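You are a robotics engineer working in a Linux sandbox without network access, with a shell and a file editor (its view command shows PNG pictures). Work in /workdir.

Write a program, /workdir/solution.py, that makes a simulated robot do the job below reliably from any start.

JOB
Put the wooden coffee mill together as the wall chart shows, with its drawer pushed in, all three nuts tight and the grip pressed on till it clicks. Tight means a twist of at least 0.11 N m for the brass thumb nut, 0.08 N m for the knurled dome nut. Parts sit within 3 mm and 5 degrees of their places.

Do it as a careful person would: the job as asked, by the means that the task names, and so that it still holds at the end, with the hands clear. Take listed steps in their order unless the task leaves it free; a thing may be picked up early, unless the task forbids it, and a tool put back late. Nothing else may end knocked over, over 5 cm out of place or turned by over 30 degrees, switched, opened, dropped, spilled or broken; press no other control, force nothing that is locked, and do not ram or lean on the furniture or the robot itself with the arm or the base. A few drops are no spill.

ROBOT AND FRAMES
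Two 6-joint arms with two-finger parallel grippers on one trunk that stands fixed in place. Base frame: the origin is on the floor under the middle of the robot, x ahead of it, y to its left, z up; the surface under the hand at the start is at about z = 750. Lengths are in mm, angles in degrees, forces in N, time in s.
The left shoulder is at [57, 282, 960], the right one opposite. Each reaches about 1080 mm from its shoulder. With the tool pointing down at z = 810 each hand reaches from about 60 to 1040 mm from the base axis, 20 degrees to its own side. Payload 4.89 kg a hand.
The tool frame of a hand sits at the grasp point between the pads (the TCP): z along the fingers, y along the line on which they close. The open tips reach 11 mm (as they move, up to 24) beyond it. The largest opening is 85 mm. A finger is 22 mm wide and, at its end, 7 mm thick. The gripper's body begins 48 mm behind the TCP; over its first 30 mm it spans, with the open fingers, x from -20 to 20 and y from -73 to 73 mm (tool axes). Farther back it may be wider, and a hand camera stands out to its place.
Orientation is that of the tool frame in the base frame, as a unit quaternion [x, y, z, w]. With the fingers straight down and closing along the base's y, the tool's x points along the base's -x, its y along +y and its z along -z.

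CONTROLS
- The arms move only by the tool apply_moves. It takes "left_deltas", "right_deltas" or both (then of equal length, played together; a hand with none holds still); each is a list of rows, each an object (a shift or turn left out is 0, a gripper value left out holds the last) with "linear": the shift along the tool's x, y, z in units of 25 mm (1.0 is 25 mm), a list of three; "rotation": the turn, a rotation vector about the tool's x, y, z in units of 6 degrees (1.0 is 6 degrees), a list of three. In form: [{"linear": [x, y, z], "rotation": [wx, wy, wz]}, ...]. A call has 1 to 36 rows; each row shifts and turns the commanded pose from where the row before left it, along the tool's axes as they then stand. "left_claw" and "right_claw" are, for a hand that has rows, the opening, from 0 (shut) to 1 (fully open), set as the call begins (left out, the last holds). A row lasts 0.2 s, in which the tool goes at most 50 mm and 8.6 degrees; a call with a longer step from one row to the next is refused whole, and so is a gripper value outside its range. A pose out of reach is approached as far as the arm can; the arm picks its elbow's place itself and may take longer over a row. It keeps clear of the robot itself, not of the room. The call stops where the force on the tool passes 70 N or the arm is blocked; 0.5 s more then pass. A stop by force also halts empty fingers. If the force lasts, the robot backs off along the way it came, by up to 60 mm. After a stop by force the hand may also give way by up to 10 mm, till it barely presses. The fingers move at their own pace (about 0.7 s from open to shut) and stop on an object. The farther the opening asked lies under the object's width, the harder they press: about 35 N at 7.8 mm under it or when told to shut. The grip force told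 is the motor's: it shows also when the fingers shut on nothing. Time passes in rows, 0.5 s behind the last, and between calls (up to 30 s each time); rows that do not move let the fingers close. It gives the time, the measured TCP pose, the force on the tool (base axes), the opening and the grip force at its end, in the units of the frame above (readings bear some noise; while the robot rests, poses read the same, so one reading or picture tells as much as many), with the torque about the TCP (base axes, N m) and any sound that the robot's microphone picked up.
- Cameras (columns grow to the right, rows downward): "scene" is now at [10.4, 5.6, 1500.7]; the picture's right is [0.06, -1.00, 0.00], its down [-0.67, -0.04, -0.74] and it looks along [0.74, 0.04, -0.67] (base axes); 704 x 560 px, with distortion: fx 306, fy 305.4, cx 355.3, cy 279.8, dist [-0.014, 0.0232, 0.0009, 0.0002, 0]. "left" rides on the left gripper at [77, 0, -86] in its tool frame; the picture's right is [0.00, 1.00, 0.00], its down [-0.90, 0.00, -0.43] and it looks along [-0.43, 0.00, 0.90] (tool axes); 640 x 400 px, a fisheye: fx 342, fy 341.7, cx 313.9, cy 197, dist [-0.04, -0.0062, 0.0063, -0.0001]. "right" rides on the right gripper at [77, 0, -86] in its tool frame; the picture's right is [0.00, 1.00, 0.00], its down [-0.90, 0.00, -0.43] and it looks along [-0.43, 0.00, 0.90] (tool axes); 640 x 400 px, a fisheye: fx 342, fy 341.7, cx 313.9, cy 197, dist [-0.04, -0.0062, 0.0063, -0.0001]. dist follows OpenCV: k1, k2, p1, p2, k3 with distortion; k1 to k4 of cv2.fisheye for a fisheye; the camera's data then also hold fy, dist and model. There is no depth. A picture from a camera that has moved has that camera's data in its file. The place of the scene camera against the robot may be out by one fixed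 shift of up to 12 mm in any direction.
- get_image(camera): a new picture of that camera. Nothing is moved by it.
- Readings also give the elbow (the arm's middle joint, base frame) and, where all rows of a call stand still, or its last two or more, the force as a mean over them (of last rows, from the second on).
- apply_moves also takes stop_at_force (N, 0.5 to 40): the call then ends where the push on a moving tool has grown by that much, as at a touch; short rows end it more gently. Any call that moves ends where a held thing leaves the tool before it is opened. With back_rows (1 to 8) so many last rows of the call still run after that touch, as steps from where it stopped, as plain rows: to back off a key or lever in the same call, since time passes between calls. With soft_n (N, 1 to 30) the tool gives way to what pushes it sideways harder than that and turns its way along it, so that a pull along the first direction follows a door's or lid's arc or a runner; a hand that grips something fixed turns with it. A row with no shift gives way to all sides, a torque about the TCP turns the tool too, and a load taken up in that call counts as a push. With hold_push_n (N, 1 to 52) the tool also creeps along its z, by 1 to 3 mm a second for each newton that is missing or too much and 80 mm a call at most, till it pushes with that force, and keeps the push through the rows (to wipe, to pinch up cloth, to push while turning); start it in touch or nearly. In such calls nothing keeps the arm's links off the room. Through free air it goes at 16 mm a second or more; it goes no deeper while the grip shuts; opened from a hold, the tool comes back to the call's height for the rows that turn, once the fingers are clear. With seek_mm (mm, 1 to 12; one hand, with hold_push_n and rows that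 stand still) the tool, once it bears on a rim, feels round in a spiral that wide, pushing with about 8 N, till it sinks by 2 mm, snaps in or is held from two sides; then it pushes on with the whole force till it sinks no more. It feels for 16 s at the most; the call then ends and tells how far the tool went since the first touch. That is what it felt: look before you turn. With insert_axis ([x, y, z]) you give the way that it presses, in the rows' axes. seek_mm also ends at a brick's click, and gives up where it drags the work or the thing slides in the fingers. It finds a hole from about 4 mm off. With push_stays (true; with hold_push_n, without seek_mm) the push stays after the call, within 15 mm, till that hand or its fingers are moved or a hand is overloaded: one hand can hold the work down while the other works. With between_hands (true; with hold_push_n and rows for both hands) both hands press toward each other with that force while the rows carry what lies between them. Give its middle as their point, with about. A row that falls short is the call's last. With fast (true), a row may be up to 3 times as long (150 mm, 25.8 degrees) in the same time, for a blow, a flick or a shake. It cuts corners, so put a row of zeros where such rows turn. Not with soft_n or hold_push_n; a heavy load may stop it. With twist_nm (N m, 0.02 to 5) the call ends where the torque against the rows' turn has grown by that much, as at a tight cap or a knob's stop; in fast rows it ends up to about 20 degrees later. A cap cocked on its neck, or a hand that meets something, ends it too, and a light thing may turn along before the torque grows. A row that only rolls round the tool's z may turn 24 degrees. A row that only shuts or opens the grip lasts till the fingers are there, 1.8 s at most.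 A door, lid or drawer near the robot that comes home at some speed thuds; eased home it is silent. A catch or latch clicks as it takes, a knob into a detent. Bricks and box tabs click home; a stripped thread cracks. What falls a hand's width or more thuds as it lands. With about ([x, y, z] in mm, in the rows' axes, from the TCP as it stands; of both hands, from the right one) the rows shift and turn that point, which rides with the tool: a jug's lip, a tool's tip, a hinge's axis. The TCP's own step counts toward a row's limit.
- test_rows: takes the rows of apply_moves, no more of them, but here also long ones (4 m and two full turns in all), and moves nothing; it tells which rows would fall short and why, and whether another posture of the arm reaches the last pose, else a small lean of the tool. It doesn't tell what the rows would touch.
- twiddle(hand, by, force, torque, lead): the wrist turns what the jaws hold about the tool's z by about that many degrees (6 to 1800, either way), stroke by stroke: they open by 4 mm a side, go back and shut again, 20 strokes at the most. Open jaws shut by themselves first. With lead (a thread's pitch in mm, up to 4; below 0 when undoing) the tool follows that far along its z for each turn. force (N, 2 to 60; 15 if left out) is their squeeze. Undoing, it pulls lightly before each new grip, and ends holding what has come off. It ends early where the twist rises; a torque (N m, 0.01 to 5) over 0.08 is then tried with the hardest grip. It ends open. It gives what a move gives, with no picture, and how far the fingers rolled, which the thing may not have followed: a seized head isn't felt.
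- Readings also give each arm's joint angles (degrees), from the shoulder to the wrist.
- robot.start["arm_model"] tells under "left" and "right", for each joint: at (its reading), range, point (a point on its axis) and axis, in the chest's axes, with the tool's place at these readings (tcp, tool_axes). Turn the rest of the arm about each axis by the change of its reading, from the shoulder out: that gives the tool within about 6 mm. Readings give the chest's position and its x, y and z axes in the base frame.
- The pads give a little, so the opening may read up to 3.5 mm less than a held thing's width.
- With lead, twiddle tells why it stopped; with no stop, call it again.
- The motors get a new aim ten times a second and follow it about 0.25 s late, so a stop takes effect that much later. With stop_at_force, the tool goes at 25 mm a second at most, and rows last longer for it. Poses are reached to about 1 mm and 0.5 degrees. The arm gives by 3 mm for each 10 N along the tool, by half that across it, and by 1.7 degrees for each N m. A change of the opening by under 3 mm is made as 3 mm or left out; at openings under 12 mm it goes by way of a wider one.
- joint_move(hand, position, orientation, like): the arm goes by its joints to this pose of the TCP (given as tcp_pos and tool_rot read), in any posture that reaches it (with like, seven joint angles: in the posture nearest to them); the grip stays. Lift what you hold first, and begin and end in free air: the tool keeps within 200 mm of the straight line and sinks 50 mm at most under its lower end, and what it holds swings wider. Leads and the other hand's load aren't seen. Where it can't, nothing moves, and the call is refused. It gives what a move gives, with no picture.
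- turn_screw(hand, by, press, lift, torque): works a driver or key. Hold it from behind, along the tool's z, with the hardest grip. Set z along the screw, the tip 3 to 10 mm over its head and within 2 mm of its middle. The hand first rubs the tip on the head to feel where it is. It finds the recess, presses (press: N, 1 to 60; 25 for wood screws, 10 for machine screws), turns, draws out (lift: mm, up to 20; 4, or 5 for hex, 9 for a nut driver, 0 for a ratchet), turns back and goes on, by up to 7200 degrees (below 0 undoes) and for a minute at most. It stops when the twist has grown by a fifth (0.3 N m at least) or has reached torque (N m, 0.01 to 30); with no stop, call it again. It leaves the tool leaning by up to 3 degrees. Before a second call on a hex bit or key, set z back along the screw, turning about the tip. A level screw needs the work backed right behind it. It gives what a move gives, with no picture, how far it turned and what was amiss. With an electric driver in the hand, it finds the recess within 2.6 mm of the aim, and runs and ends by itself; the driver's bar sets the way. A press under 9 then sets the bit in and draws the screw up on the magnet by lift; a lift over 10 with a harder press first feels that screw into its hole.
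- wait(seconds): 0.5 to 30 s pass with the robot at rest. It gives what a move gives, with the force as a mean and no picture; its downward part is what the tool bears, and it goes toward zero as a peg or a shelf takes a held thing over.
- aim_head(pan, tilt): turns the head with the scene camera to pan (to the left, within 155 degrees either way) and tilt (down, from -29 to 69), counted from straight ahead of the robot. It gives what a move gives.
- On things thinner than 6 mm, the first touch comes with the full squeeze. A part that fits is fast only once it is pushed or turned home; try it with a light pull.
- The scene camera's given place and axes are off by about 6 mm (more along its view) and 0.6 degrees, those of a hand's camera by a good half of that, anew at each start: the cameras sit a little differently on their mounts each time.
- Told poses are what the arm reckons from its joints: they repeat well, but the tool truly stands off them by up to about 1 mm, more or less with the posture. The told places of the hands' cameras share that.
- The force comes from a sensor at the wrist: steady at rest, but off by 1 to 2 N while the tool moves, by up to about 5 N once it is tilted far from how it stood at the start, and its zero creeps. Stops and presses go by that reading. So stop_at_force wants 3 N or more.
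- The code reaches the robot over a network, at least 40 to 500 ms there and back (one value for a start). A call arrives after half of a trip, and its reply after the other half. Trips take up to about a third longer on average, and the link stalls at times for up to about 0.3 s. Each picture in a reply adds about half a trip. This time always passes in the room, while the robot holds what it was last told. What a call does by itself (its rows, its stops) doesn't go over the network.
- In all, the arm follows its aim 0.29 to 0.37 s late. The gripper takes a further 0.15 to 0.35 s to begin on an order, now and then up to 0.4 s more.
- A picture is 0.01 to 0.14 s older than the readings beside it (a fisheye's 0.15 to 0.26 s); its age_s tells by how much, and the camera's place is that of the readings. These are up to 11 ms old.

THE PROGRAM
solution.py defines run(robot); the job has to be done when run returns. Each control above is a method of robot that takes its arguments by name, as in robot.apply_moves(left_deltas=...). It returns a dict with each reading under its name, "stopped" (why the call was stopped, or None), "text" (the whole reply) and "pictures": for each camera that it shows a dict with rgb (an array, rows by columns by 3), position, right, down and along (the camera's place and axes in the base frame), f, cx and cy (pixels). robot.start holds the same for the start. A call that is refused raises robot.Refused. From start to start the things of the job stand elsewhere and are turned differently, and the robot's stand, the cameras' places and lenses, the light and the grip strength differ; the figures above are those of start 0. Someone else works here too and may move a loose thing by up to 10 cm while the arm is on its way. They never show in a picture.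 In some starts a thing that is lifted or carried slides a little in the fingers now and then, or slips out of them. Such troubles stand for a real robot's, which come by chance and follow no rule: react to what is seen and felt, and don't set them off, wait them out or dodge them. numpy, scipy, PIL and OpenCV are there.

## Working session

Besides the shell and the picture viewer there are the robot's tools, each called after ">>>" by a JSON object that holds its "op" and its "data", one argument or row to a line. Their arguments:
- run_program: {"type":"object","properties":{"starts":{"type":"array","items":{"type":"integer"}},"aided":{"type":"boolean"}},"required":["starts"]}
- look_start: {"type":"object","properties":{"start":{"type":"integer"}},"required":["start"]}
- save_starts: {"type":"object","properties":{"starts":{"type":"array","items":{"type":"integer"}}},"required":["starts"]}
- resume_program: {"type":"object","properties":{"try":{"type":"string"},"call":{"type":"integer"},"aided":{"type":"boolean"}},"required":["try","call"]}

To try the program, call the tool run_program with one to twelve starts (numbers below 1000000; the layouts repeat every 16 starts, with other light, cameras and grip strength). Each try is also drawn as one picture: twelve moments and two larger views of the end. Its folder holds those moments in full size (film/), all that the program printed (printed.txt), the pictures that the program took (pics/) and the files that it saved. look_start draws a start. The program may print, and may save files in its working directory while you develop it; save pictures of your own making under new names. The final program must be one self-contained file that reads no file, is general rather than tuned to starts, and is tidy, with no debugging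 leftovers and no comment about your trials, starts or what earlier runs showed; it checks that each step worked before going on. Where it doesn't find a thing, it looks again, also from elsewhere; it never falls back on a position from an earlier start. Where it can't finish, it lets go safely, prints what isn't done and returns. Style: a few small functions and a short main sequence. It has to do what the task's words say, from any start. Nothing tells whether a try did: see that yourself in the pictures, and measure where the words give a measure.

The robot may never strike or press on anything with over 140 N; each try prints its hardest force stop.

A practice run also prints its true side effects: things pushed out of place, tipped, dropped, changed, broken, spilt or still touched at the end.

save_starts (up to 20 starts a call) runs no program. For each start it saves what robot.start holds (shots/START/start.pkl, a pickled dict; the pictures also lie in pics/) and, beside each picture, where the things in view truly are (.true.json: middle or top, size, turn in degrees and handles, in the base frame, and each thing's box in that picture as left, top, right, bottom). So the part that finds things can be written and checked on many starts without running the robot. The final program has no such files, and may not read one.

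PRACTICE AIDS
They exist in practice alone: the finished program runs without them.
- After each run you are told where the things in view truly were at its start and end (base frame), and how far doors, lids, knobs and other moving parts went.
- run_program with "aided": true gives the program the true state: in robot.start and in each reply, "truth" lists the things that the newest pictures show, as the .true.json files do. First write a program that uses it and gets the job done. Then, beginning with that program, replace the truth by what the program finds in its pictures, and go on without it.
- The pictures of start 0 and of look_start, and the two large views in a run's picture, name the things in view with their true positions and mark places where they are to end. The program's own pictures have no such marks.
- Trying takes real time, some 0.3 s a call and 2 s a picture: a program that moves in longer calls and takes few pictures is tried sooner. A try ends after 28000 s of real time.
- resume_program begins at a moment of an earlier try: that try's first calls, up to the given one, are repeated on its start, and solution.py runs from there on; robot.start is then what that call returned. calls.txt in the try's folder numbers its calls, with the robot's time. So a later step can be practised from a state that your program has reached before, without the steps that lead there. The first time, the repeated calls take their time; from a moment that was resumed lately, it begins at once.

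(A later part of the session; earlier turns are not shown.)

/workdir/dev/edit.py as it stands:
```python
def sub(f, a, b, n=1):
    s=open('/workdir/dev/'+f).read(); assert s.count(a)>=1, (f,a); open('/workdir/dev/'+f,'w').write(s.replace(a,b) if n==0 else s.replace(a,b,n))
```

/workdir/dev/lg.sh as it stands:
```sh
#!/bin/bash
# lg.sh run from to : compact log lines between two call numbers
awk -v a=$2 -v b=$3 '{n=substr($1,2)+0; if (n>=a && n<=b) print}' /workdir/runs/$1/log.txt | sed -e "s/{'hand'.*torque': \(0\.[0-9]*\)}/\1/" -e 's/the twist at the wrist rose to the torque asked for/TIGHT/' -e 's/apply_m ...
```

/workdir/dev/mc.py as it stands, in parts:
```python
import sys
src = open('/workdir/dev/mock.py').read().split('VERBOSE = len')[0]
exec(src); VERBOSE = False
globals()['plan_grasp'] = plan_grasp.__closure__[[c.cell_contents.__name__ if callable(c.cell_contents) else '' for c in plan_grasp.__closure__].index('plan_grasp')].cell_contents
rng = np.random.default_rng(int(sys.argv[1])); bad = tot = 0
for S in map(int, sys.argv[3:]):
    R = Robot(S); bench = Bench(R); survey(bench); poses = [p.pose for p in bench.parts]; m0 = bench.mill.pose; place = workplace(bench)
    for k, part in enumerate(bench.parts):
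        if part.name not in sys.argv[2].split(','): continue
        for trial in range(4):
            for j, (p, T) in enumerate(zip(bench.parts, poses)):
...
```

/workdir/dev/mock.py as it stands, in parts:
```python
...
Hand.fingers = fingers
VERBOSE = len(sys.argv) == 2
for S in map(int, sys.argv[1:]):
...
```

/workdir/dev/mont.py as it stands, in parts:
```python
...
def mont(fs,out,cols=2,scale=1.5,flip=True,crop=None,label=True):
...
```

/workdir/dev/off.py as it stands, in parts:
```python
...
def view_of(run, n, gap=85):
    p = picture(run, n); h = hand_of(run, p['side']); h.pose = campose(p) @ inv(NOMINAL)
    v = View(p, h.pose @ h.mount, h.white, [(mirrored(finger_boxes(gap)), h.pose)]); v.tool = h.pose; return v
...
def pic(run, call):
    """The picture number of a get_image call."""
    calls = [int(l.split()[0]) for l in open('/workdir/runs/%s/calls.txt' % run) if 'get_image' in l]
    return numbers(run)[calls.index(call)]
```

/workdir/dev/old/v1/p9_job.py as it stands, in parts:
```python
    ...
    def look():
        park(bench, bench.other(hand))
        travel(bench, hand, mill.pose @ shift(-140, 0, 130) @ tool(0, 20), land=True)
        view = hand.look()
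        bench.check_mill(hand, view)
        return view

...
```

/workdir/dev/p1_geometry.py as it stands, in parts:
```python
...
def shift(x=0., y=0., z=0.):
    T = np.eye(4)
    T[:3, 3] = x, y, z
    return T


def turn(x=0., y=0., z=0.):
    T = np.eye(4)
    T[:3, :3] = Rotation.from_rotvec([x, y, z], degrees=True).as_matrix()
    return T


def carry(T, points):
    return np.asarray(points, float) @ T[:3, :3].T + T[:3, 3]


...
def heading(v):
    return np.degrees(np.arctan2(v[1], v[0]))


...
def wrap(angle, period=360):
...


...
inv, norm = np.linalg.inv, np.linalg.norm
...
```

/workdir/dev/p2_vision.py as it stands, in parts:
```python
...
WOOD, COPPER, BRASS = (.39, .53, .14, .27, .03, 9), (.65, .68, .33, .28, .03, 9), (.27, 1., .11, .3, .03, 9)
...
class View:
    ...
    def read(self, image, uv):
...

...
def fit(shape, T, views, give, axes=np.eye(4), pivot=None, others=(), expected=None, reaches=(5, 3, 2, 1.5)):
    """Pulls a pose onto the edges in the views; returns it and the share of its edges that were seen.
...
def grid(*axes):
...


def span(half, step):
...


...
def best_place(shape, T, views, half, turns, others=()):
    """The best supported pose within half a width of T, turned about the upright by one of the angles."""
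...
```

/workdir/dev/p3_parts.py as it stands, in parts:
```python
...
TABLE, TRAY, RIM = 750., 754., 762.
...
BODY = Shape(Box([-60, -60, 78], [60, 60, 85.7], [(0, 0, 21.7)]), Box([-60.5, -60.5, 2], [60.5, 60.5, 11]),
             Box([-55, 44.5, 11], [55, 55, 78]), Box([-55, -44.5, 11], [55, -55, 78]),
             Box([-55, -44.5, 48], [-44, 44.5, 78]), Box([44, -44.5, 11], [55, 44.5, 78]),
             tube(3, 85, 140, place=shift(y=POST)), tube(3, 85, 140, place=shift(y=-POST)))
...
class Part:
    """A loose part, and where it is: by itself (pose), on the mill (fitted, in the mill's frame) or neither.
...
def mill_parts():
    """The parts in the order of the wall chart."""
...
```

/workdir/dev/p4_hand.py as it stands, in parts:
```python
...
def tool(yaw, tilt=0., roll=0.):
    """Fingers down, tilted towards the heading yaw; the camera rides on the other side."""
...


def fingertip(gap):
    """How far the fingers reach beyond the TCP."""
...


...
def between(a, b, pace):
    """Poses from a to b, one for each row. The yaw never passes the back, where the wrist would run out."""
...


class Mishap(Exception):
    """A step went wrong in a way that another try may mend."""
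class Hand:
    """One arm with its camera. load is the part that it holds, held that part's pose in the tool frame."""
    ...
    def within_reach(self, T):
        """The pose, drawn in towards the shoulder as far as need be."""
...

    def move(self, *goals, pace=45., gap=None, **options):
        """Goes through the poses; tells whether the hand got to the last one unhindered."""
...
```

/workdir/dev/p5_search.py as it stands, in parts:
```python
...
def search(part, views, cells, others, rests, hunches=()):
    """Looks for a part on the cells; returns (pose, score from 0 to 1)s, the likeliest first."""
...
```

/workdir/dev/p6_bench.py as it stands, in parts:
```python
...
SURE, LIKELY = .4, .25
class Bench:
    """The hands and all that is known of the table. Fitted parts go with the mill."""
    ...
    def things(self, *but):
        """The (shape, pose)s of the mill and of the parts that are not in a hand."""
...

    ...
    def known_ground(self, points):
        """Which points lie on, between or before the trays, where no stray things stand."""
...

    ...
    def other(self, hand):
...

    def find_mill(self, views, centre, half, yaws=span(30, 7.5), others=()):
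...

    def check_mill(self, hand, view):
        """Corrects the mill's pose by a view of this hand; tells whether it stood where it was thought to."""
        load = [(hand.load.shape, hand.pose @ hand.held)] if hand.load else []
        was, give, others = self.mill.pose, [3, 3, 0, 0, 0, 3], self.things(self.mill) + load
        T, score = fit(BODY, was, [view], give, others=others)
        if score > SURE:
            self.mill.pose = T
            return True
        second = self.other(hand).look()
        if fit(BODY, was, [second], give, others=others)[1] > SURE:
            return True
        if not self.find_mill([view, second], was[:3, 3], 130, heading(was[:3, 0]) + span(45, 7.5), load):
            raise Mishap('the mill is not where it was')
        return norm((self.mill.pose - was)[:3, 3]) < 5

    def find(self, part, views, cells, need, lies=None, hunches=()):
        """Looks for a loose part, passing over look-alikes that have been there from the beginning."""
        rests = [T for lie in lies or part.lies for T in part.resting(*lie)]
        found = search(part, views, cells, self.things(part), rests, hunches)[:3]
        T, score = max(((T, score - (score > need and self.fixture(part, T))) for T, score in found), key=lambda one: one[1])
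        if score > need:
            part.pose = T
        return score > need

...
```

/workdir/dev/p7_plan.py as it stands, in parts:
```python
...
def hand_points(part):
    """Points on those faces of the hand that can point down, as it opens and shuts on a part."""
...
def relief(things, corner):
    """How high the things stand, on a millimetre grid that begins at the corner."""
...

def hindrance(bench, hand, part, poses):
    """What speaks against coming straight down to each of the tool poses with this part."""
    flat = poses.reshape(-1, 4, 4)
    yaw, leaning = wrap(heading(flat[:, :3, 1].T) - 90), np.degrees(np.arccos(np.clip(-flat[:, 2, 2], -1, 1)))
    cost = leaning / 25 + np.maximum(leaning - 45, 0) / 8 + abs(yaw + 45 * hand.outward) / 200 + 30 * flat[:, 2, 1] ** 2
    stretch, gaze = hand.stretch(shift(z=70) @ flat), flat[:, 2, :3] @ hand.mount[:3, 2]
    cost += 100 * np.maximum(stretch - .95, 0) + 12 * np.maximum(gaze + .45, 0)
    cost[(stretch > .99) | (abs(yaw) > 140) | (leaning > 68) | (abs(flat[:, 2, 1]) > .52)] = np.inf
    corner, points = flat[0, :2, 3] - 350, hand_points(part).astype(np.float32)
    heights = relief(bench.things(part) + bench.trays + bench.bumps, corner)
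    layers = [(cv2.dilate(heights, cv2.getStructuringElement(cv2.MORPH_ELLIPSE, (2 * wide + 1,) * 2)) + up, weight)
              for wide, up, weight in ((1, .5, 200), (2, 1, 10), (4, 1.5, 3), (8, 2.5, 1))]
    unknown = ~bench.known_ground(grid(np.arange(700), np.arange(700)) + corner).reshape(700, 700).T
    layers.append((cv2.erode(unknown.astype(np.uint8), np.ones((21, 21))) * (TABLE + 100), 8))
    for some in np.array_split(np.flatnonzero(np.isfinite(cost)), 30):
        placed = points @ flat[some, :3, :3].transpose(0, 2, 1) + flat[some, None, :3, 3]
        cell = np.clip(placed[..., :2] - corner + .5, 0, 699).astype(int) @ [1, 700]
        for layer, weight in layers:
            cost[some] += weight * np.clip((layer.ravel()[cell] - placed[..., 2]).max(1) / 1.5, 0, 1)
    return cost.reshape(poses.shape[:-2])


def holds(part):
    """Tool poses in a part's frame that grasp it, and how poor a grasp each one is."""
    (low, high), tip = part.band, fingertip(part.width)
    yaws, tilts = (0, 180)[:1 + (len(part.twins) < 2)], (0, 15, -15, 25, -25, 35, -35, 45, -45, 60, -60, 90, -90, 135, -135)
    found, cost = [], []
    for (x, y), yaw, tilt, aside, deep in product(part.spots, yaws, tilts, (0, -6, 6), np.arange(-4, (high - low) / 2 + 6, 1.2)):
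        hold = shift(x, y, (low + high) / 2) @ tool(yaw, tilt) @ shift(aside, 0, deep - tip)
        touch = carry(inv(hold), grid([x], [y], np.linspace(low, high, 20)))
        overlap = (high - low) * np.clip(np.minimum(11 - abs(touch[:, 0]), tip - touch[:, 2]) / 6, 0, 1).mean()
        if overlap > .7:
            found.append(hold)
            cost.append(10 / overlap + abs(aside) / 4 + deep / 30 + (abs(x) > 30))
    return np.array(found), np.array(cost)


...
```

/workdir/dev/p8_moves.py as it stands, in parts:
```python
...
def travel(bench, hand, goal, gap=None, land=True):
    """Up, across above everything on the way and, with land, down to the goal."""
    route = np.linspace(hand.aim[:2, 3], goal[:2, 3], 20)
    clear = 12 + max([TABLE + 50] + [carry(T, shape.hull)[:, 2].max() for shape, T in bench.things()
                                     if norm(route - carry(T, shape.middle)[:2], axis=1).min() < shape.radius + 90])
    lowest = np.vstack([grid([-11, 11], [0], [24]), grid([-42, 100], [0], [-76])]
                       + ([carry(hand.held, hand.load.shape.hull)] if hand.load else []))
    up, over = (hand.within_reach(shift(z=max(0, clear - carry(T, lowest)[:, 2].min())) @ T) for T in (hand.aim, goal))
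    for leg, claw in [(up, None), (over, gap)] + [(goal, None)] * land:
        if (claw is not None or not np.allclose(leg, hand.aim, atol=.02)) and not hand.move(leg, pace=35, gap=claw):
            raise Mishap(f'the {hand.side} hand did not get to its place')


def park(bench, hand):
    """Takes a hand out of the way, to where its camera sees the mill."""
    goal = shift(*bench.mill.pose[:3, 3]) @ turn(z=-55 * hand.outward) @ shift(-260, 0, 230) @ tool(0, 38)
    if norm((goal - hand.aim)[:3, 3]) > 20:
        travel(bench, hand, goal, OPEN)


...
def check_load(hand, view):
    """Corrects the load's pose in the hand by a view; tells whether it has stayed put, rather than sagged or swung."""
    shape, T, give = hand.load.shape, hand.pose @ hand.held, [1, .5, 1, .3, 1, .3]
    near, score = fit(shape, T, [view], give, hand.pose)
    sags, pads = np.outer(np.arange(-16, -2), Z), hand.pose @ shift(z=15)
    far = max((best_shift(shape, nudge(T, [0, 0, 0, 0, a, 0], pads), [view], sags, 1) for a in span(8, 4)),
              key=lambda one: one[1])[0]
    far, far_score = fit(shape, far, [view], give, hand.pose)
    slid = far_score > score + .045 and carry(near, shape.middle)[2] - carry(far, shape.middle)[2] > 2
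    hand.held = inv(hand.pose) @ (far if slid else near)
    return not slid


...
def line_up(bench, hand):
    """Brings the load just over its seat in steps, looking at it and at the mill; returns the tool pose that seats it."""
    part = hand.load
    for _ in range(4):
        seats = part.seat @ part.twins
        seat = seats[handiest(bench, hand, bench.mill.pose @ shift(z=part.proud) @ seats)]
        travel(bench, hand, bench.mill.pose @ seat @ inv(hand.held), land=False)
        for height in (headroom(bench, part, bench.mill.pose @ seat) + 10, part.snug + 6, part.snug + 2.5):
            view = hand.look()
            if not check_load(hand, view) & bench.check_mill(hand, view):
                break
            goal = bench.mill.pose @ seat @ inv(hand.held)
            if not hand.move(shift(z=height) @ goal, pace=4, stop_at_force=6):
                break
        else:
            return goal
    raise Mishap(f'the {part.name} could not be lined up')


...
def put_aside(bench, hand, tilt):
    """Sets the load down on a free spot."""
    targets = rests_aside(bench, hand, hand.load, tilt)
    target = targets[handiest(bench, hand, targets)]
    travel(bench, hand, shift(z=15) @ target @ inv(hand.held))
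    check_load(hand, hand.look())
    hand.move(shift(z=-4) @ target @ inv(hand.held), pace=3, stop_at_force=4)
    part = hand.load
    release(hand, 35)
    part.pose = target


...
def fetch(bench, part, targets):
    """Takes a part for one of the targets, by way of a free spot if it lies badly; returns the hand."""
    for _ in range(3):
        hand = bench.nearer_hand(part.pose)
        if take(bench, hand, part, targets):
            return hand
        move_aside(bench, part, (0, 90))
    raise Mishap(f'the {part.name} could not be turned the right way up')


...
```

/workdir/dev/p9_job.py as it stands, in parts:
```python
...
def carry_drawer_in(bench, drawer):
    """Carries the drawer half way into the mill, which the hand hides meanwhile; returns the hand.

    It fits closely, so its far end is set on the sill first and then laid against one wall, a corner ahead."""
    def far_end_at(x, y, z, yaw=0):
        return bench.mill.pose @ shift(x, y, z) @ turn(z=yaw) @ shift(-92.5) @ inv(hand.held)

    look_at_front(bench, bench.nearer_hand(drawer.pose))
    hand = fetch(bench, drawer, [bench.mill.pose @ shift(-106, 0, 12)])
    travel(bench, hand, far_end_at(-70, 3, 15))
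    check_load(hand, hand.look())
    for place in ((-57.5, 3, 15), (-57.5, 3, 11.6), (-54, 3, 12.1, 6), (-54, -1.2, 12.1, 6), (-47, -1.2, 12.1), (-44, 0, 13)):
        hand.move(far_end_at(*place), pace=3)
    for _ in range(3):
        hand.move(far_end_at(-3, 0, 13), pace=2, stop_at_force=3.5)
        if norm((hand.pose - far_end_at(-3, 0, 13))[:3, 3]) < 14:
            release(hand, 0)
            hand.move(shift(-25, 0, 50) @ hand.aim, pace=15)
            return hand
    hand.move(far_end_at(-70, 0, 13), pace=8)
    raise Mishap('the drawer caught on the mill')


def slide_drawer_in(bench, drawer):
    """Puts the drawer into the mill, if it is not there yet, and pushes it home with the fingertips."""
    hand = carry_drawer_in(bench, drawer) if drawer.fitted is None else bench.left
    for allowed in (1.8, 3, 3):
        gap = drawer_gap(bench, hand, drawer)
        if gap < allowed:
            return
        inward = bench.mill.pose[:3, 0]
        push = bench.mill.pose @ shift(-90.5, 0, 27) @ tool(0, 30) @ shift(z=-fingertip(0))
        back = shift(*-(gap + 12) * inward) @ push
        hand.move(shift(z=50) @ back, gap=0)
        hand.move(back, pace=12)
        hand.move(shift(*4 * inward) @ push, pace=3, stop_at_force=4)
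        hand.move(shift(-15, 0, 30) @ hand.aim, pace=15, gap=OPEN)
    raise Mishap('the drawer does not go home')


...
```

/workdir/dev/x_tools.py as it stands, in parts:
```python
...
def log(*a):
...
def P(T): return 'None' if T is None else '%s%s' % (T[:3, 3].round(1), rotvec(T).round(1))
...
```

View /workdir/runs/025_start91/film.png

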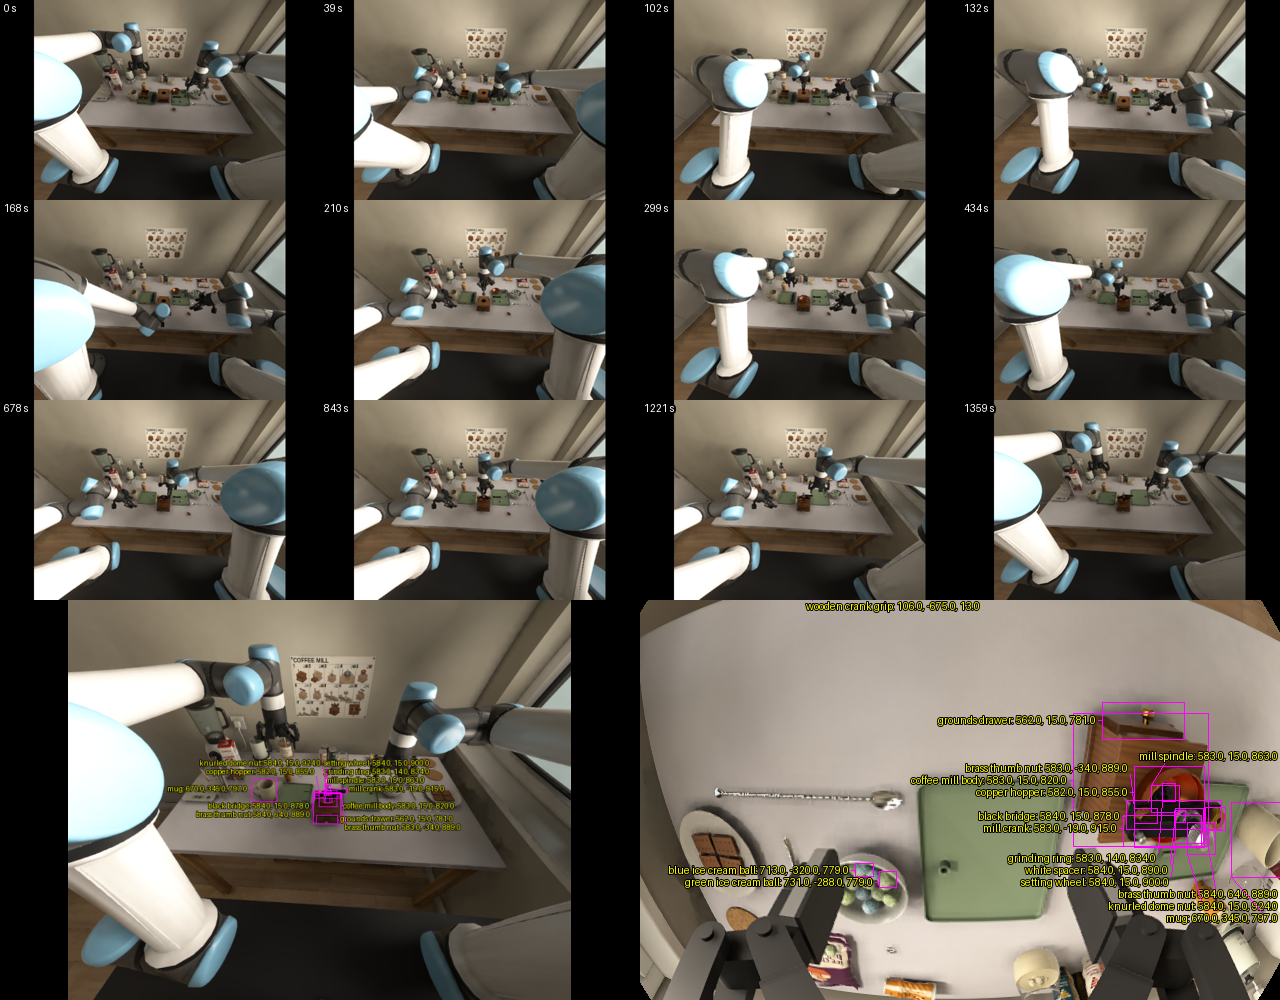

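```bash
cd /workdir/runs; n=$(grep -m1 'STEP stack bridge' 025_start91/log.txt | cut -d' ' -f1 | tr -d '#'); ../dev/lg.sh 025_start91 $n 225 170 | grep -v '^#[0-9]* t[0-9]* mill True' | head -42; echo; ../dev/lg.sh 025_start94 182 232 170 | grep -v '^#[0-9]* t[0-9]* mill True' | grep -v 'load bridge'
```

```text
#155 t292 seated hopper True True 0.71 [-0.5 -0.2 0.4][-0. 0.1 -0. ] ERR [-0.2 -1.1 -0. ] (true z836.0 yaw -60.0 tilt 0)
#155 t292 STEP stack bridge wall 478
#155 t292 plan bridge left 7.0 [691. 134. 788.] y-2 t0 tips [-0. 0. 3.2]
#160 t300 find bridge True need 0.25 [0.67, 0.57, 0.53, 0.0] [690.1 133.6 761. ][ 0. 0. 178.5] ERR [ 1.1 -0.4 0. ] (true z761.0 yaw -2.0 tilt 0)
#160 t300 plan bridge left 7.0 [690. 134. 788.] y-2 t0 tips [0. 0. 3.2]
#167 t312 load bridge True [0.7, 0.69] shift [0.2 0.1 0.6] turn [-0. -0.4 -0.3] gap 22.0 ERR [-0.2 -0.2 -0.7] (true z934.0 yaw -90.0 tilt 0)
#169 t314 load bridge True [0.75, 0.63] shift [-0.1 0.1 0.6] turn [-0. -0.5 -0. ] gap 22.0 ERR [ 0.1 -0.4 -1.7] (true z933.0 yaw -90.0 tilt 1)
#171 t317 load bridge True [0.74, 0.57] shift [ 0. 0.1 -0.3] turn [-0. -0. -0.1] gap 22.0 ERR [ 0.5 -0.7 -1.1] (true z897.0 yaw -90.0 tilt 1)
#173 t322 {saf: 4} [583.5 14.4 901.4] F [-0.2 -0.2 1.8] | row 16 (left hand): touch
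#173 t322 lower True [583. 14. 902.] y-90 t-0 off [ 0.1 0.2 -0.4] F [-0.2 -0.2 1.8]
#176 t326 seated bridge False False 0.80 [ 0.2 0.2 -0.3][-0.1 -0.9 0.1] ERR [ 0.7 -0.8 -0. ] (true z874.0 yaw -90.0 tilt 0)
#176 t326 MISHAP the bridge is not on its seat | last fit 0.80
#181 t334 seated bridge True True 0.72 [-0.3 1.4 -1.4][ 0.9 -0.3 -0.1] ERR [-0.2 0.6 -0. ] (true z874.0 yaw -90.0 tilt 0)
#181 t334 STEP start_thumb_nut left thumb nut wall 527
#181 t334 plan left thumb nut left 7.5 [624. 258. 788.] y-75 t0 tips [ 0. -0. 9.9]
#187 t344 find left thumb nut True need 0.25 [0.74, 0.63, 0.39, 0.37] [623.2 256.9 754. ][0. 0. 0.] ERR [ 0.2 -1.1 0. ] (true z754.0 yaw -92.0 tilt 0)
#187 t344 plan left thumb nut left 7.5 [623. 257. 788.] y-75 t0 tips [ 0. -0. 9.9]
#194 t355 load left thumb nut True [0.74, 0.56] shift [ 0.3 -0.7 0. ] turn [-0. 0. 0.] gap 19.2 ERR [ 0.7 -0.5 0.4] (true z934.0 yaw -67.0 tilt 0)
#195 t358 {saf: 6} [584.2 62.5 935.4] F [ 0.2 -0.5 1.2] | row 9 (left hand): the held thing left the tool
#195 t358 MISHAP the left thumb nut slipped out of the fingers | last fit 0.69
#199 t362 seated left thumb nut True True 0.81 [-0.2 -0.1 6.7][ 1.8 0.6 -0. ] ERR [ 0.9 0.7 -6. ] (true z888.0 yaw -72.0 tilt 0)
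#205 t434 twiddle 0.15 [583.3 65.7 912.3] F [-0.2 -0.4 0.5] | fingers rolled: 1000.0 / strokes: 7
#208 t502 twiddle 0.15 [583.3 66.1 911.9] F [-0.8 -0.6 0.6] | fingers rolled: 1000.0 / strokes: 7
#209 t504 STEP start_thumb_nut right thumb nut wall 751
#209 t504 plan right thumb nut left 3.3 [623. 206. 783.] y0 t0 tips [0. 0. 5.1]
#213 t509 find right thumb nut True need 0.25 [0.76, 0.66, 0.45, 0.0] [621.7 205.9 754. ][0. 0. 0.] ERR [ 0.8 -0.1 0. ] (true z754.0 yaw -92.0 tilt 0)
#213 t509 plan right thumb nut left 4.0 [628. 206. 783.] y0 t0 tips [6. 0. 5.1]
#220 t520 load right thumb nut True [0.81, 0.44] shift [-0.5 -0. 0.2] turn [0. 0.3 0. ] gap 20.9 ERR [ 0.5 -0.1 -0.5] (true z935.0 yaw -136.0 tilt 0)
#222 t523 load right thumb nut True [0.82, 0.51] shift [-0.1 -0.1 0.3] turn [ 0. 0.3 -0. ] gap 20.9 ERR [ 0.4 -0.1 -0.1] (true z900.0 yaw -137.0 tilt 0)
#224 t525 load right thumb nut True [0.81, 0.48] shift [-0.2 -0.1 0.3] turn [ 0. 0.2 -0. ] gap 20.9 ERR [ 0.6 -0.3 -0.6] (true z896.0 yaw -136.0 tilt 0)

#182 t409 {} [793.6 86.7 909. ] F [-0.4 0.2 0.7] | row 4 (left hand): the held thing left the tool
#182 t409 MISHAP the bridge slipped out of the fingers | last fit 0.60
#186 t414 find bridge True need 0.4 [0.66, 0.66, 0.66, 0.66] [797.2 85.6 754. ][ 0. 0. -0.5] ERR [ 3.2 -0.4 -7. ] (true z761.0 yaw 0.0 tilt 0)
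#186 t414 plan bridge left 9.0 [797. 86. 780.] y-1 t0 tips [0. 0. 2.]
#189 t420 find bridge True need 0.25 [0.63, 0.55, 0.55, 0.53] [800.7 86.2 754. ][ 0. 0. -0.7] ERR [ 6.7 0.2 -7. ] (true z761.0 yaw 0.0 tilt 0)
#189 t420 plan bridge left 9.0 [801. 86. 780.] y-1 t0 tips [0. 0. 2.]
#199 t440 {saf: 6} [699.5 -28.9 942.3] F [-0.4 -0.1 1.4] | row 7 (left hand): touch
#205 t449 {saf: 6} [699.9 -29.9 942.5] F [-0.3 -0.2 2.1] | row 7 (left hand): touch
#211 t458 {saf: 6} [700.1 -30.4 942.4] F [-0.4 -0.1 1.4] | row 7 (left hand): touch
#220 t473 {saf: 4} [700. -33.2 903.1] F [-0.4 -0.1 1.2] | row 12 (left hand): touch
#222 t477 {saf: 4} [700.8 -32.9 905. ] F [-0.4 -0.8 -1.1] | row 9 (left hand): touch
#224 t481 {saf: 4} [700.1 -30.8 910.7] F [-0.5 0.5 1.1] | row 7 (left hand): touch
#226 t485 {saf: 4} [698.1 -31.6 910.5] F [-0.4 0.6 1.3] | row 6 (left hand): touch
#228 t489 {saf: 4} [698.1 -33.6 910.3] F [-0.3 0.6 1.2] | row 6 (left hand): touch
#230 t495 {saf: 4} [699.5 -34.3 893.2] F [-0.4 0.1 1.7] | row 15 (left hand): touch
#230 t495 lower True [699. -32. 895.] y-87 t-1 off [ 0.1 -1.9 -2. ] F [-0.4 0.1 1.7]
```

```bash
cd /workdir/runs; ../dev/lg.sh 025_start94 55 118 170 | grep -v 'plan' | head -30; n=$(grep -m1 'STEP screw' 025_start94/log.txt | cut -d' ' -f1 | tr -d '#'); ../dev/lg.sh 025_start94 $n $((n+25)) 170
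```

```text
#55 t146 load drawer False [0.28, 0.55] shift [ 2.3 -0.2 15.2] turn [-0. -0.8 0.4] gap 4.8 ERR [ 0.9 0.2 -1.9] (true z750.0 yaw -91.0 tilt 1)
#62 t159 {saf: 3.5} [571.3 -69.6 821.4] F [0.2 0.6 0. ] | row 3 (left hand): touch
#62 t159 MISHAP the drawer slipped out of the fingers | last fit 0.55
#66 t165 find drawer True need 0.4 [0.51, 0.35, 0.31, 0.31] [542.3 -31.6 750. ][0. 0. 4.2] ERR [-0.1 -0.2 0.2] (true z750.0 yaw -86.0 tilt 0)
#71 t176 mill True 0.33 moved [0.3 0.7] [686.5 -30.7 750. ][ 0. 0. -0.3] ERR [-11.5 -2.7 1. ] (true z750.0 yaw -85.0 tilt 0)
#75 t183 find drawer True need 0.25 [0.49, 0.44, 0.43, 0.26] [542.6 -31.4 750. ][0. 0. 4.2] ERR [0.3 0. 0.2] (true z750.0 yaw -86.0 tilt 0)
#83 t198 load drawer True [0.62, 0.46] shift [0.4 0.4 0.4] turn [ 0. -0.6 -0. ] gap 4.8 ERR [ 0.9 -0.1 -0. ] (true z765.0 yaw -89.0 tilt 0)
#96 t223 mill True 0.42 moved [-1. -1.2] [685.5 -31.9 750. ][ 0. 0. -1.8] ERR [-14.5 -4.9 1. ] (true z750.0 yaw -87.0 tilt 0)
#96 t223 gap 39.7 0.60 ERR [43.7 -1.2 0.2] (true z753.0 yaw -89.0 tilt 6)
#105 t240 mill True 0.36 moved [-1.2 0.8] [685.5 -31.9 750. ][ 0. 0. -1.8] ERR [-14.5 -4.9 1. ] (true z750.0 yaw -87.0 tilt 0)
#105 t240 gap -3.1 0.51 ERR [-4.3 -1.2 -0.8] (true z762.0 yaw -86.0 tilt 0)
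#105 t240 STEP stack spindle wall 433
#109 t249 find spindle True need 0.25 [0.52, 0.46, 0.0] [ 828. -265.1 754. ][0. 0. 0.] ERR [ 1.1 -0.1 0.5] (true z754.0 yaw -90.0 tilt 0)
#116 t266 load spindle True [0.6, 0.63] shift [0.1 0. 0.1] turn [-0.1 0.4 0. ] gap 11.6 ERR [0.7 0.8 0.1] (true z902.0 yaw -92.0 tilt 1)
#117 t266 find_mill True [0.4, 0.4, 0.4] [700.9 -30.8 750. ][0. 0. 2.9] ERR [ 0.9 -3.8 1. ] (true z750.0 yaw -87.0 tilt 0)
#117 t266 mill False 0.23 moved [ 0.1 -0.1] [700.9 -30.8 750. ][0. 0. 2.9] ERR [ 0.9 -3.8 1. ] (true z750.0 yaw -87.0 tilt 0)
#416 t1155 mill True 0.76 moved [-0.3 -0.3] [700.1 -28.9 750. ][0. 0. 3.2] ERR [ 1.1 -0.9 1. ] (true z750.0 yaw -87.0 tilt 0)
#416 t1155 seated crank True True 0.47 [ 0.6 -0.2 0.1][-0.6 -0.7 0.4] ERR [-1.2 -0.7 3. ] (true z896.0 yaw -12.0 tilt 8)
#416 t1155 STEP screw_dome_nut_on dome nut wall 1619
#416 t1155 plan dome nut right 9.9 [ 741. -266. 783.] y-79 t30 tips [ 2.8 -0. 4.6]
#419 t1162 find dome nut True need 0.25 [0.43, 0.4, 0.36, 0.35] [ 735.4 -278.3 763.9][-12.9 85.2 13.9] ERR [ 0.9 -0.4 0.5] (true z754.0 yaw -120.0 tilt 0)
#419 t1162 plan dome nut right inf [ 740. -277. 788.] y17 t4 tips [ 0.8 -0. 6.2]
#419 t1162 plan dome nut right inf [ 740. -277. 788.] y17 t4 tips [ 0.8 -0. 6.2]
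#419 t1162 plan dome nut right 14.3 [ 738. -271. 786.] y16 t4 tips [ 1.9 -0.5 6.2]
#423 t1170 find dome nut True need 0.25 [0.41, 0.38, 0.27, 0.21] [ 734.6 -278.1 764.9][-13.3 91.7 12.8] ERR [ 0.2 -0.3 0.5] (true z754.0 yaw -120.0 tilt 0)
#423 t1170 plan dome nut right 13.6 [ 740. -271. 786.] y17 t-3 tips [ 1.9 -0.5 6.3]
#431 t1184 load dome nut True [0.52, 0.44] shift [ 0.3 -0.6 0.1] turn [-0. -0. -0.] gap 22.0 ERR [-0.1 0.1 0.1] (true z764.0 yaw -97.0 tilt 3)
#432 t1188 {saf: 4} [ 598.6 -264.6 782.4] F [0.4 0.7 0.7] | row 7 (right hand): touch
#434 t1191 plan dome nut right 10.1 [ 610. -262. 779.] y-140 t30 tips [ 2.8 -0. 4.7]
#438 t1200 find dome nut True need 0.25 [0.49, 0.47, 0.44, 0.43] [ 601.8 -269.3 760.1][-29.9 84.4 30.9] ERR [4.6 3. 0.4] (true z750.0 yaw -98.0 tilt 0)
#438 t1200 plan dome nut right 10.2 [ 618. -256. 776.] y39 t-43 tips [ 1.4 -0. 4.8]
```

```bash
cd /workdir/runs; grep -H '  mill ' 02[35]_*/log.txt | python3 -c "
import sys,re,numpy as np
R=[]
for l in sys.stdin:
    m=re.search(r'mill (\w+) ([\d.]+) moved \[(.*?)\].*ERR \[(.*?)\]',l)
    if m: e=np.hypot(*[float(x) for x in m[4].split()][:2]); R.append((float(m[2]),e,l))
s=np.array([r[0] for r in R]); e=np.array([r[1] for r in R])
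print(len(R), np.histogram(s,np.arange(.2,1,.05))[0]); print('err pct',np.percentile(e,[50,90,99]))
for r in R:
    if r[0]<.47 or r[1]>3: print(re.sub(' +',' ',r[2].strip().replace('/log.txt',''))[:140])
"
```

```text
954 [  1   0   1   2   3  11   4  52 150 259 218 164  54  18   1]
err pct [1.00498756 1.91962608 2.71051937]
023_start64:#737 t1650 mill True 0.00 moved [0. 0.] [689.9 121.8 750. ][0. 0. 0.5] ERR [-0.1 0.8 1. ] (true z750.0 yaw -89.0 tilt 0)
023_start70:#401 t980 mill True 0.45 moved [-0.6 -0.6] [684.8 -76.4 750. ][0. 0. 0.2] ERR [-1.2 -0.4 1. ] (true z750.0 yaw -90.0 tilt 0)
023_start70:#462 t1243 mill True 0.00 moved [0. 0.] [685.8 -76.1 750. ][0. 0. 0.2] ERR [-0.2 -0.1 1. ] (true z750.0 yaw -90.0 tilt 0)
023_start70:#465 t1246 mill True 0.00 moved [0. 0.] [685.8 -76.1 750. ][0. 0. 0.2] ERR [-0.2 -0.1 1. ] (true z750.0 yaw -90.0 tilt 0)
023_start70:#468 t1249 mill True 0.00 moved [0. 0.] [685.8 -76.1 750. ][0. 0. 0.2] ERR [-0.2 -0.1 1. ] (true z750.0 yaw -90.0 tilt 0)
023_start71:#414 t952 mill True 0.46 moved [-0.1 0. ] [688. -29.7 750. ][0. 0. 0.1] ERR [-0. 0.3 1. ] (true z750.0 yaw -90.0 tilt 0)
023_start71:#455 t1175 mill True 0.00 moved [0. 0.] [688.7 -31.4 750. ][0. 0. 2.] ERR [-0.3 0.6 1. ] (true z750.0 yaw -88.0 tilt 0)
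023_start71:#458 t1178 mill True 0.00 moved [0. 0.] [688.7 -31.4 750. ][0. 0. 2.] ERR [-0.3 0.6 1. ] (true z750.0 yaw -88.0 tilt 0)
023_start71:#461 t1180 mill True 0.00 moved [0. 0.] [688.7 -31.4 750. ][0. 0. 2.] ERR [-0.3 0.6 1. ] (true z750.0 yaw -88.0 tilt 0)
023_start74:#433 t1050 mill True 0.42 moved [-1.1 -0.2] [636.1 116.8 750. ][ 0. 0. -1.1] ERR [-0.9 -1.2 -0. ] (true z750.0 yaw -91.0 tilt 0)
023_start79:#406 t1011 mill True 0.46 moved [-0.4 -0.3] [726.3 -79.4 750. ][0. 0. 0.5] ERR [ 0.3 -0.4 1. ] (true z750.0 yaw -89.0 tilt 0)
023_start79:#452 t1281 mill True 0.88 moved [ 1.9 -0.3] [730.1 -80.2 750. ][0. 0. 0.1] ERR [ 3.1 -0.2 1. ] (true z750.0 yaw -90.0 tilt 0)
025_start83:#359 t916 mill True 0.58 moved [-0.6 -0.1] [683.2 68.9 750. ][0. 0. 1.] ERR [-2.8 -1.1 1. ] (true z750.0 yaw -90.0 tilt 0)
025_start91:#393 t959 mill True 0.46 moved [-1.4 0.3] [581.9 15. 750. ][ 0. 0. -0.] ERR [-1.1 -1. 1. ] (true z750.0 yaw -90.0 tilt 0)
025_start93:#366 t903 mill True 0.46 moved [-0.5 0.3] [683.2 68.3 750. ][0. 0. 0.5] ERR [-0.8 -0.7 -0. ] (true z750.0 yaw -89.0 tilt 0)
025_start94:#71 t176 mill True 0.33 moved [0.3 0.7] [686.5 -30.7 750. ][ 0. 0. -0.3] ERR [-11.5 -2.7 1. ] (true z750.0 yaw -85.0 tilt 0)
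025_start94:#96 t223 mill True 0.42 moved [-1. -1.2] [685.5 -31.9 750. ][ 0. 0. -1.8] ERR [-14.5 -4.9 1. ] (true z750.0 yaw -87.0 tilt 0)
025_start94:#105 t240 mill True 0.36 moved [-1.2 0.8] [685.5 -31.9 750. ][ 0. 0. -1.8] ERR [-14.5 -4.9 1. ] (true z750.0 yaw -87.0 tilt 0)
025_start94:#117 t266 mill False 0.23 moved [ 0.1 -0.1] [700.9 -30.8 750. ][0. 0. 2.9] ERR [ 0.9 -3.8 1. ] (true z750.0 yaw -87.0 tilt 0)
025_start94:#120 t277 mill True 0.39 moved [-0.5 0.1] [700.9 -30.8 750. ][0. 0. 2.9] ERR [ 0.9 -3.8 1. ] (true z750.0 yaw -87.0 tilt 0)
025_start94:#481 t1291 mill True 0.42 moved [ 0.2 -0.9] [699.7 -28.7 750. ][0. 0. 3.] ERR [ 0.7 -0.7 1. ] (true z750.0 yaw -87.0 tilt 0)
```

```bash
cd /workdir/runs/025_start91; ls o176* o181*; cd /tmp; python3 -c "
import sys; sys.path.insert(0,'/workdir/dev'); from mont import mont
mont(['/workdir/runs/025_start91/o176_mill.jpg','/workdir/runs/025_start91/o181_mill.jpg'],'/tmp/a.png',scale=.55,flip=False)"
```

```text
o176_mill.jpg
o181_mill.jpg
```

View /tmp/a.png

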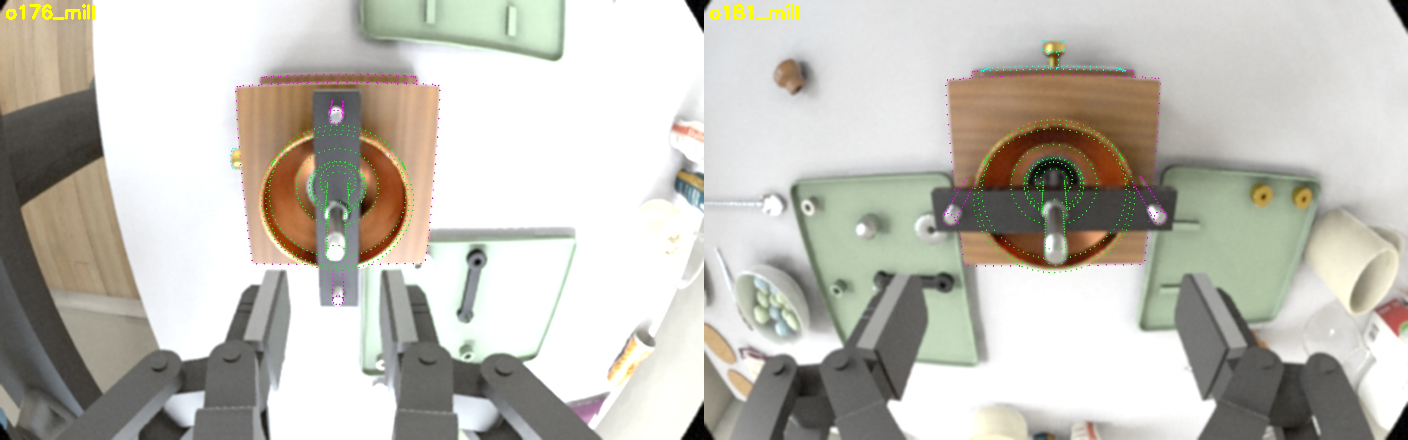

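```bash
cd /workdir/dev; cat > /tmp/e2.py <<'EOF'
import sys; sys.path.insert(0, '/workdir/dev')
from edit import sub
sub('p8_moves.py', "far_score > score + .045 and", "far_score > score + .09 and")
s = open('p6_bench.py').read()
a, b = s.index('    def check_mill'), s.index('    def find(self')
s = s[:a] + '''    def refit_mill(self, view, others):
        """The mill's pose in a view, where it was or pushed a little way from there, and a score from 0 to 1."""
        give = [3, 3, 0, 0, 0, 3]
        T, score = fit(BODY, self.mill.pose, [view], give, others=others)
        if score < .55:
            pushed = fit(BODY, best_place(BODY, self.mill.pose, [view], 24, span(8, 2), others), [view], give, others=others)
            if pushed[1] > score + .1:
                return pushed
        return T, score

    def check_mill(self, hand, view):
        """Corrects the mill's pose by a view of this hand; tells whether it stood where it was thought to."""
        load = [(hand.load.shape, hand.pose @ hand.held)] if hand.load else []
        was, others = self.mill.pose, self.things(self.mill) + load
        T, score = self.refit_mill(view, others)
        if score < SURE:
            second = self.other(hand).look()
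            T, score = self.refit_mill(second, others)
            T = was if norm((T - was)[:3, 3]) < 4 else T
        if score >= SURE:
            self.mill.pose = T
        elif not self.find_mill([view, second], was[:3, 3], 130, heading(was[:3, 0]) + span(45, 7.5), load):
            raise Mishap('the mill is not where it was')
        return norm((self.mill.pose - was)[:3, 3]) < 6

''' + s[b:]
open('p6_bench.py', 'w').write(s)

sub('p9_job.py', """    for _ in range(3):
        hand.move(far_end_at(-3, 0, 13), pace=2, stop_at_force=3.5)
        if norm((hand.pose - far_end_at(-3, 0, 13))[:3, 3]) < 14:""", """    for _ in range(4):
        hand.move(far_end_at(-2, 0, 13), pace=2, stop_at_force=3.5)
        if norm((hand.pose - far_end_at(-2, 0, 13))[:3, 3]) < 5:""")
sub('p9_job.py', "travel(bench, hand, far_end_at(-70, 3, 15))", "bring(bench, hand, far_end_at(-70, 3, 15))")
sub('p9_job.py', '''    """Puts the drawer into the mill, if it is not there yet, and pushes it home with the fingertips."""
''', '''    """Puts the drawer into the mill, if it is not there yet, and pushes it home with the fingertips.

    They rise as they push, to lift a front that has sagged."""
    def tips_at(x, z):
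        return bench.mill.pose @ shift(x, 0, z) @ tool(0, 30) @ shift(z=-fingertip(0))

''')
sub('p9_job.py', """        inward = bench.mill.pose[:3, 0]
        push = bench.mill.pose @ shift(-90.5, 0, 27) @ tool(0, 30) @ shift(z=-fingertip(0))
        back = shift(*-(gap + 12) * inward) @ push
        hand.move(shift(z=50) @ back, gap=0)
        hand.move(back, pace=12)
        hand.move(shift(*4 * inward) @ push, pace=3, stop_at_force=4)
""", """        hand.move(tips_at(-104 - gap, 70), gap=0)
        hand.move(tips_at(-104 - gap, 19), pace=12)
        hand.move(tips_at(-86.5, 29), pace=3, stop_at_force=4)
""")

s = open('p7_plan.py').read()
a, b = s.index('def hindrance'), s.index('def holds')
s = s[:a] + '''def strange_ground(bench, corner):
    """A relief that stands in for the stray things beside and behind the trays."""
    unknown = ~bench.known_ground(grid(np.arange(700), np.arange(700)) + corner).reshape(700, 700).T
    return cv2.erode(unknown.astype(np.uint8), np.ones((21, 21))) * (TABLE + 100)


def sunk(points, poses, layers, corner):
    """How deep the points lie in each of the reliefs, at each of the poses."""
    placed = points @ poses[:, :3, :3].transpose(0, 2, 1) + poses[:, None, :3, 3]
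    cell = np.clip(placed[..., :2] - corner + .5, 0, 699).astype(int) @ [1, 700]
    return np.array([(layer.ravel()[cell] - placed[..., 2]).max(1) for layer in layers])


def hindrance(bench, hand, part, poses):
    """What speaks against coming straight down to each of the tool poses with this part."""
    flat = poses.reshape(-1, 4, 4)
    yaw, leaning = wrap(heading(flat[:, :3, 1].T) - 90), np.degrees(np.arccos(np.clip(-flat[:, 2, 2], -1, 1)))
    cost = leaning / 25 + np.maximum(leaning - 45, 0) / 8 + abs(yaw + 45 * hand.outward) / 200 + 30 * flat[:, 2, 1] ** 2
    stretch, gaze = hand.stretch(shift(z=70) @ flat), flat[:, 2, :3] @ hand.mount[:3, 2]
    cost += 100 * np.maximum(stretch - .95, 0) + 12 * np.maximum(gaze + .45, 0)
    cost[(stretch > .99) | (abs(yaw) > 140) | (leaning > 68) | (abs(flat[:, 2, 1]) > .52)] = np.inf
    corner, points = flat[0, :2, 3] - 350, hand_points(part)
    heights = relief(bench.things(part) + bench.trays + bench.bumps, corner)
    layers = [cv2.dilate(heights, cv2.getStructuringElement(cv2.MORPH_ELLIPSE, (2 * wide + 1,) * 2)) + up
              for wide, up in ((1, .5), (2, 1), (4, 1.5), (8, 2.5))] + [strange_ground(bench, corner)]
    for some in np.array_split(np.flatnonzero(np.isfinite(cost)), 30):
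        cost[some] += [200, 10, 3, 1, 8] @ np.clip(sunk(points, flat[some], layers, corner) / 1.5, 0, 1)
    return cost.reshape(poses.shape[:-2])


''' + s[b:]
open('p7_plan.py', 'w').write(s)

sub('p8_moves.py', """    lowest = np.vstack([grid([-11, 11], [0], [24]), grid([-42, 100], [0], [-76])]
                       + ([carry(hand.held, hand.load.shape.hull)] if hand.load else []))
""", """    lowest = np.vstack([grid([-11, 11], [0], [24]), grid([-42, 100], [0], [-76])])
""")
sub('p8_moves.py', '''    """Up, across above everything on the way and, with land, down to the goal."""''', '''    """Takes an empty hand up, across above everything on the way and, with land, down to the goal."""''')
sub('p8_moves.py', '''def park(bench, hand):''', '''def bring(bench, hand, goal, land=True):
    """Carries the load across, no higher than need be, so that it never has far to fall."""
    path, corner = np.array([hand.aim, *between(hand.aim, goal, 10)]), (hand.aim + goal)[:2, 3] / 2 - 350
    heights = cv2.dilate(relief(bench.things(), corner).clip(TABLE + 30), np.ones((51, 51))) + 22
    points = np.vstack([hand_points(hand.load), carry(hand.held, hand.load.shape.hull)])
    safe = path[:, 2, 3] + sunk(points, path, [heights, strange_ground(bench, corner)], corner).max(0)
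    way = [hand.within_reach(shift(z=safe[max(0, k - 3):k + 4].max() - path[k, 2, 3]) @ path[k])
           for k in [*range(0, len(path) - 1, 3), len(path) - 1]]
    if not hand.move(*way, *[goal] * land, pace=32):
        raise Mishap(f'the {hand.side} hand did not get to its place')


def park(bench, hand):''')
sub('p8_moves.py', "travel(bench, hand, bench.mill.pose @ seat @ inv(hand.held), land=False)", "bring(bench, hand, bench.mill.pose @ seat @ inv(hand.held), land=False)")
sub('p8_moves.py', "travel(bench, hand, shift(z=15) @ target @ inv(hand.held))", "bring(bench, hand, shift(z=15) @ target @ inv(hand.held))")
EOF
python3 /tmp/e2.py; cat > /tmp/t5.py <<'EOF'
exec(open('/workdir/dev/off.py').read())
v = view_of('025_start91', pic('025_start91', 176), 31); print('bridge', v.colour[120:130, 298:304].mean((0, 1)), v.colour[250:260, 298:304].mean((0, 1)))
for run, call, x, y, yaw, step in (('025_start94', 96, 686.5, -30.7, -.3, None), ('025_start94', 70, 686.5, -30.7, -.3, None), ('025_start94', 104, 685.5, -31.9, -1.8, None), ('025_start94', 119, 700.9, -30.8, 2.9, None),
     ('025_start94', 481, 699.5, -27.8, 3, 1), ('023_start74', 433, 637.2, 117, -1.1, 1), ('025_start91', 393, 583.3, 14.7, 0, 1), ('025_start93', 366, 683.7, 68, .5, 1), ('023_start70', 401, 685.4, -75.8, .2, 1)):
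    v = view_of(run, pic(run, call), 30); b = Bench.__new__(Bench); b.mill = Part('body', BODY, WOOD); b.mill.pose = M = shift(x, y, 750) @ turn(z=yaw)
    oth = [(q.shape, M @ q.seat) for q in mill_parts()[:10]] if step else []
    t = time.time(); T, s = b.refit_mill(v, oth); print(run, call, '%.2f' % fit(BODY, M, [v], [3, 3, 0, 0, 0, 3], others=oth)[1], '->', P(T), '%.2f' % s, 'dt %.1f' % (time.time() - t))
EOF
cd /tmp; python3 t5.py
```

```text
bridge [0.3 0.3 0.3] [0.5 0.5 0.5]
025_start94 96 0.43 -> [700.9 -26.4 750. ][0.  0.  2.2] 0.58 dt 0.6
025_start94 70 0.34 -> [699.3 -25.6 750. ][0.  0.  5.1] 0.68 dt 0.6
025_start94 104 0.36 -> [700.7 -25.4 750. ][0.  0.  3.3] 0.73 dt 0.6
025_start94 119 0.38 -> [700.6 -25.7 750. ][0.  0.  3.8] 0.64 dt 0.6
025_start94 481 0.46 -> [700.  -27.3 750. ][0. 0. 3.] 0.46 dt 0.6
023_start74 433 0.42 -> [637.4 117.9 750. ][ 0.   0.  -0.8] 0.42 dt 0.6
025_start91 393 0.38 -> [582.4  16.4 750. ][ 0.   0.  -1.5] 0.38 dt 0.7
025_start93 366 0.45 -> [684.4  67.1 750. ][0.  0.  0.5] 0.45 dt 0.6
023_start70 401 0.41 -> [685.2 -75.  750. ][0.  0.  0.3] 0.41 dt 0.6
```

```bash
cd /workdir/dev; sed -i 's/bring(bench, hand, far_end_at(-70, 3, 15))/bring(bench, hand, far_end_at(-90, 3, 15))/; s/hand.move(far_end_at(-70, 0, 13), pace=8)/hand.move(far_end_at(-90, 0, 13), pace=8)/' p9_job.py; cat > /tmp/m2.py <<'EOF'
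import sys
src = open('/workdir/dev/mock.py').read()
src = src.replace("VERBOSE = len(sys.argv) == 2", """VERBOSE = False
_mv = Hand.move
def mv(s, *g, **k):
    if k.get('pace') == 32: t = R.t
    r = _mv(s, *g, **k)
    if k.get('pace') == 32: print('    bring', s.load.name, 't %.1f' % (R.t - t), [int(carry(T @ s.held, s.load.shape.hull)[:, 2].min() - 750) for T in g])
    return r
Hand.move = mv""")
exec(src)
EOF
cd /tmp; timeout 500 python3 m2.py 11 8 2>&1 | grep -v cost | head -60
```

```text
START 11 mill [690.  20.] -> [575.5  16.4]
    bring grip t 2.6 [52, 52, 52, 52, 52, 52, 15]
   aside 90 [ 498. -221.  811.] y40 t0 [-192. -241.]
    bring drawer t 5.0 [52, 52, 76, 109, 144, 162, 162, 162, 162, 162, 107, 107, 107, 15]
    bring spindle t 3.6 [52, 52, 52, 52, 52, 107, 149, 162, 162, 162, 162]
    bring grinding ring t 4.2 [68, 68, 64, 64, 64, 107, 135, 150, 195, 195, 195, 195]
    bring hopper t 3.6 [52, 52, 52, 107, 107, 168, 195, 195, 195, 195]
    bring bridge t 4.0 [105, 106, 155, 193, 193, 193, 193, 193]
    bring left thumb nut t 3.4 [52, 52, 52, 52, 114, 154, 162, 185, 185]
    bring right thumb nut t 3.6 [52, 90, 144, 168, 171, 195, 195, 195, 195, 195]
    bring spacer t 3.6 [52, 52, 52, 64, 148, 168, 175, 195, 195, 195]
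    bring setting wheel t 3.2 [147, 165, 168, 195, 195, 195, 195, 195]
    bring crank t 4.0 [52, 67, 107, 146, 176, 195, 195, 195, 195]
    bring dome nut t 3.2 [52, 112, 146, 168, 182, 191, 195, 195, 195]
    bring grip t 5.0 [54, 55, 55, 54, 84, 148, 195, 197, 199, 202]
The coffee mill is put together.
   sim 458 cpu 18
START 8 mill [854.  16.] -> [731.   19.6]
    bring right thumb nut t 3.8 [52, 52, 52, 52, 52, 52, 52, 15]
   aside 0 [649. 261. 808.] y-46 t0 [-205.  245.]
    bring drawer t 5.0 [52, 52, 76, 109, 144, 162, 162, 162, 162, 162, 107, 107, 107, 15]
    bring spindle t 3.6 [52, 52, 52, 52, 52, 107, 149, 162, 162, 162, 162]
    bring grinding ring t 4.2 [68, 68, 64, 64, 64, 107, 135, 150, 195, 195, 195, 195]
    bring hopper t 3.6 [52, 52, 64, 107, 130, 168, 195, 195, 195, 195]
    bring bridge t 4.0 [105, 106, 155, 193, 193, 193, 193, 193]
    bring left thumb nut t 3.4 [52, 52, 52, 52, 114, 154, 162, 185, 185]
    bring right thumb nut t 4.0 [52, 52, 52, 64, 110, 168, 168, 195, 195, 195, 195, 195]
    bring spacer t 3.4 [52, 92, 127, 165, 168, 195, 195, 195, 195]
    bring setting wheel t 3.4 [127, 165, 168, 195, 195, 195, 195, 195]
    bring crank t 4.0 [52, 107, 107, 146, 176, 195, 195, 195, 195]
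    bring dome nut t 5.0 [52, 52, 52, 124, 148, 168, 180, 195, 195, 195, 195]
    bring grip t 5.2 [60, 59, 53, 171, 195, 199, 204, 205]
The coffee mill is put together.
   sim 459 cpu 15
```

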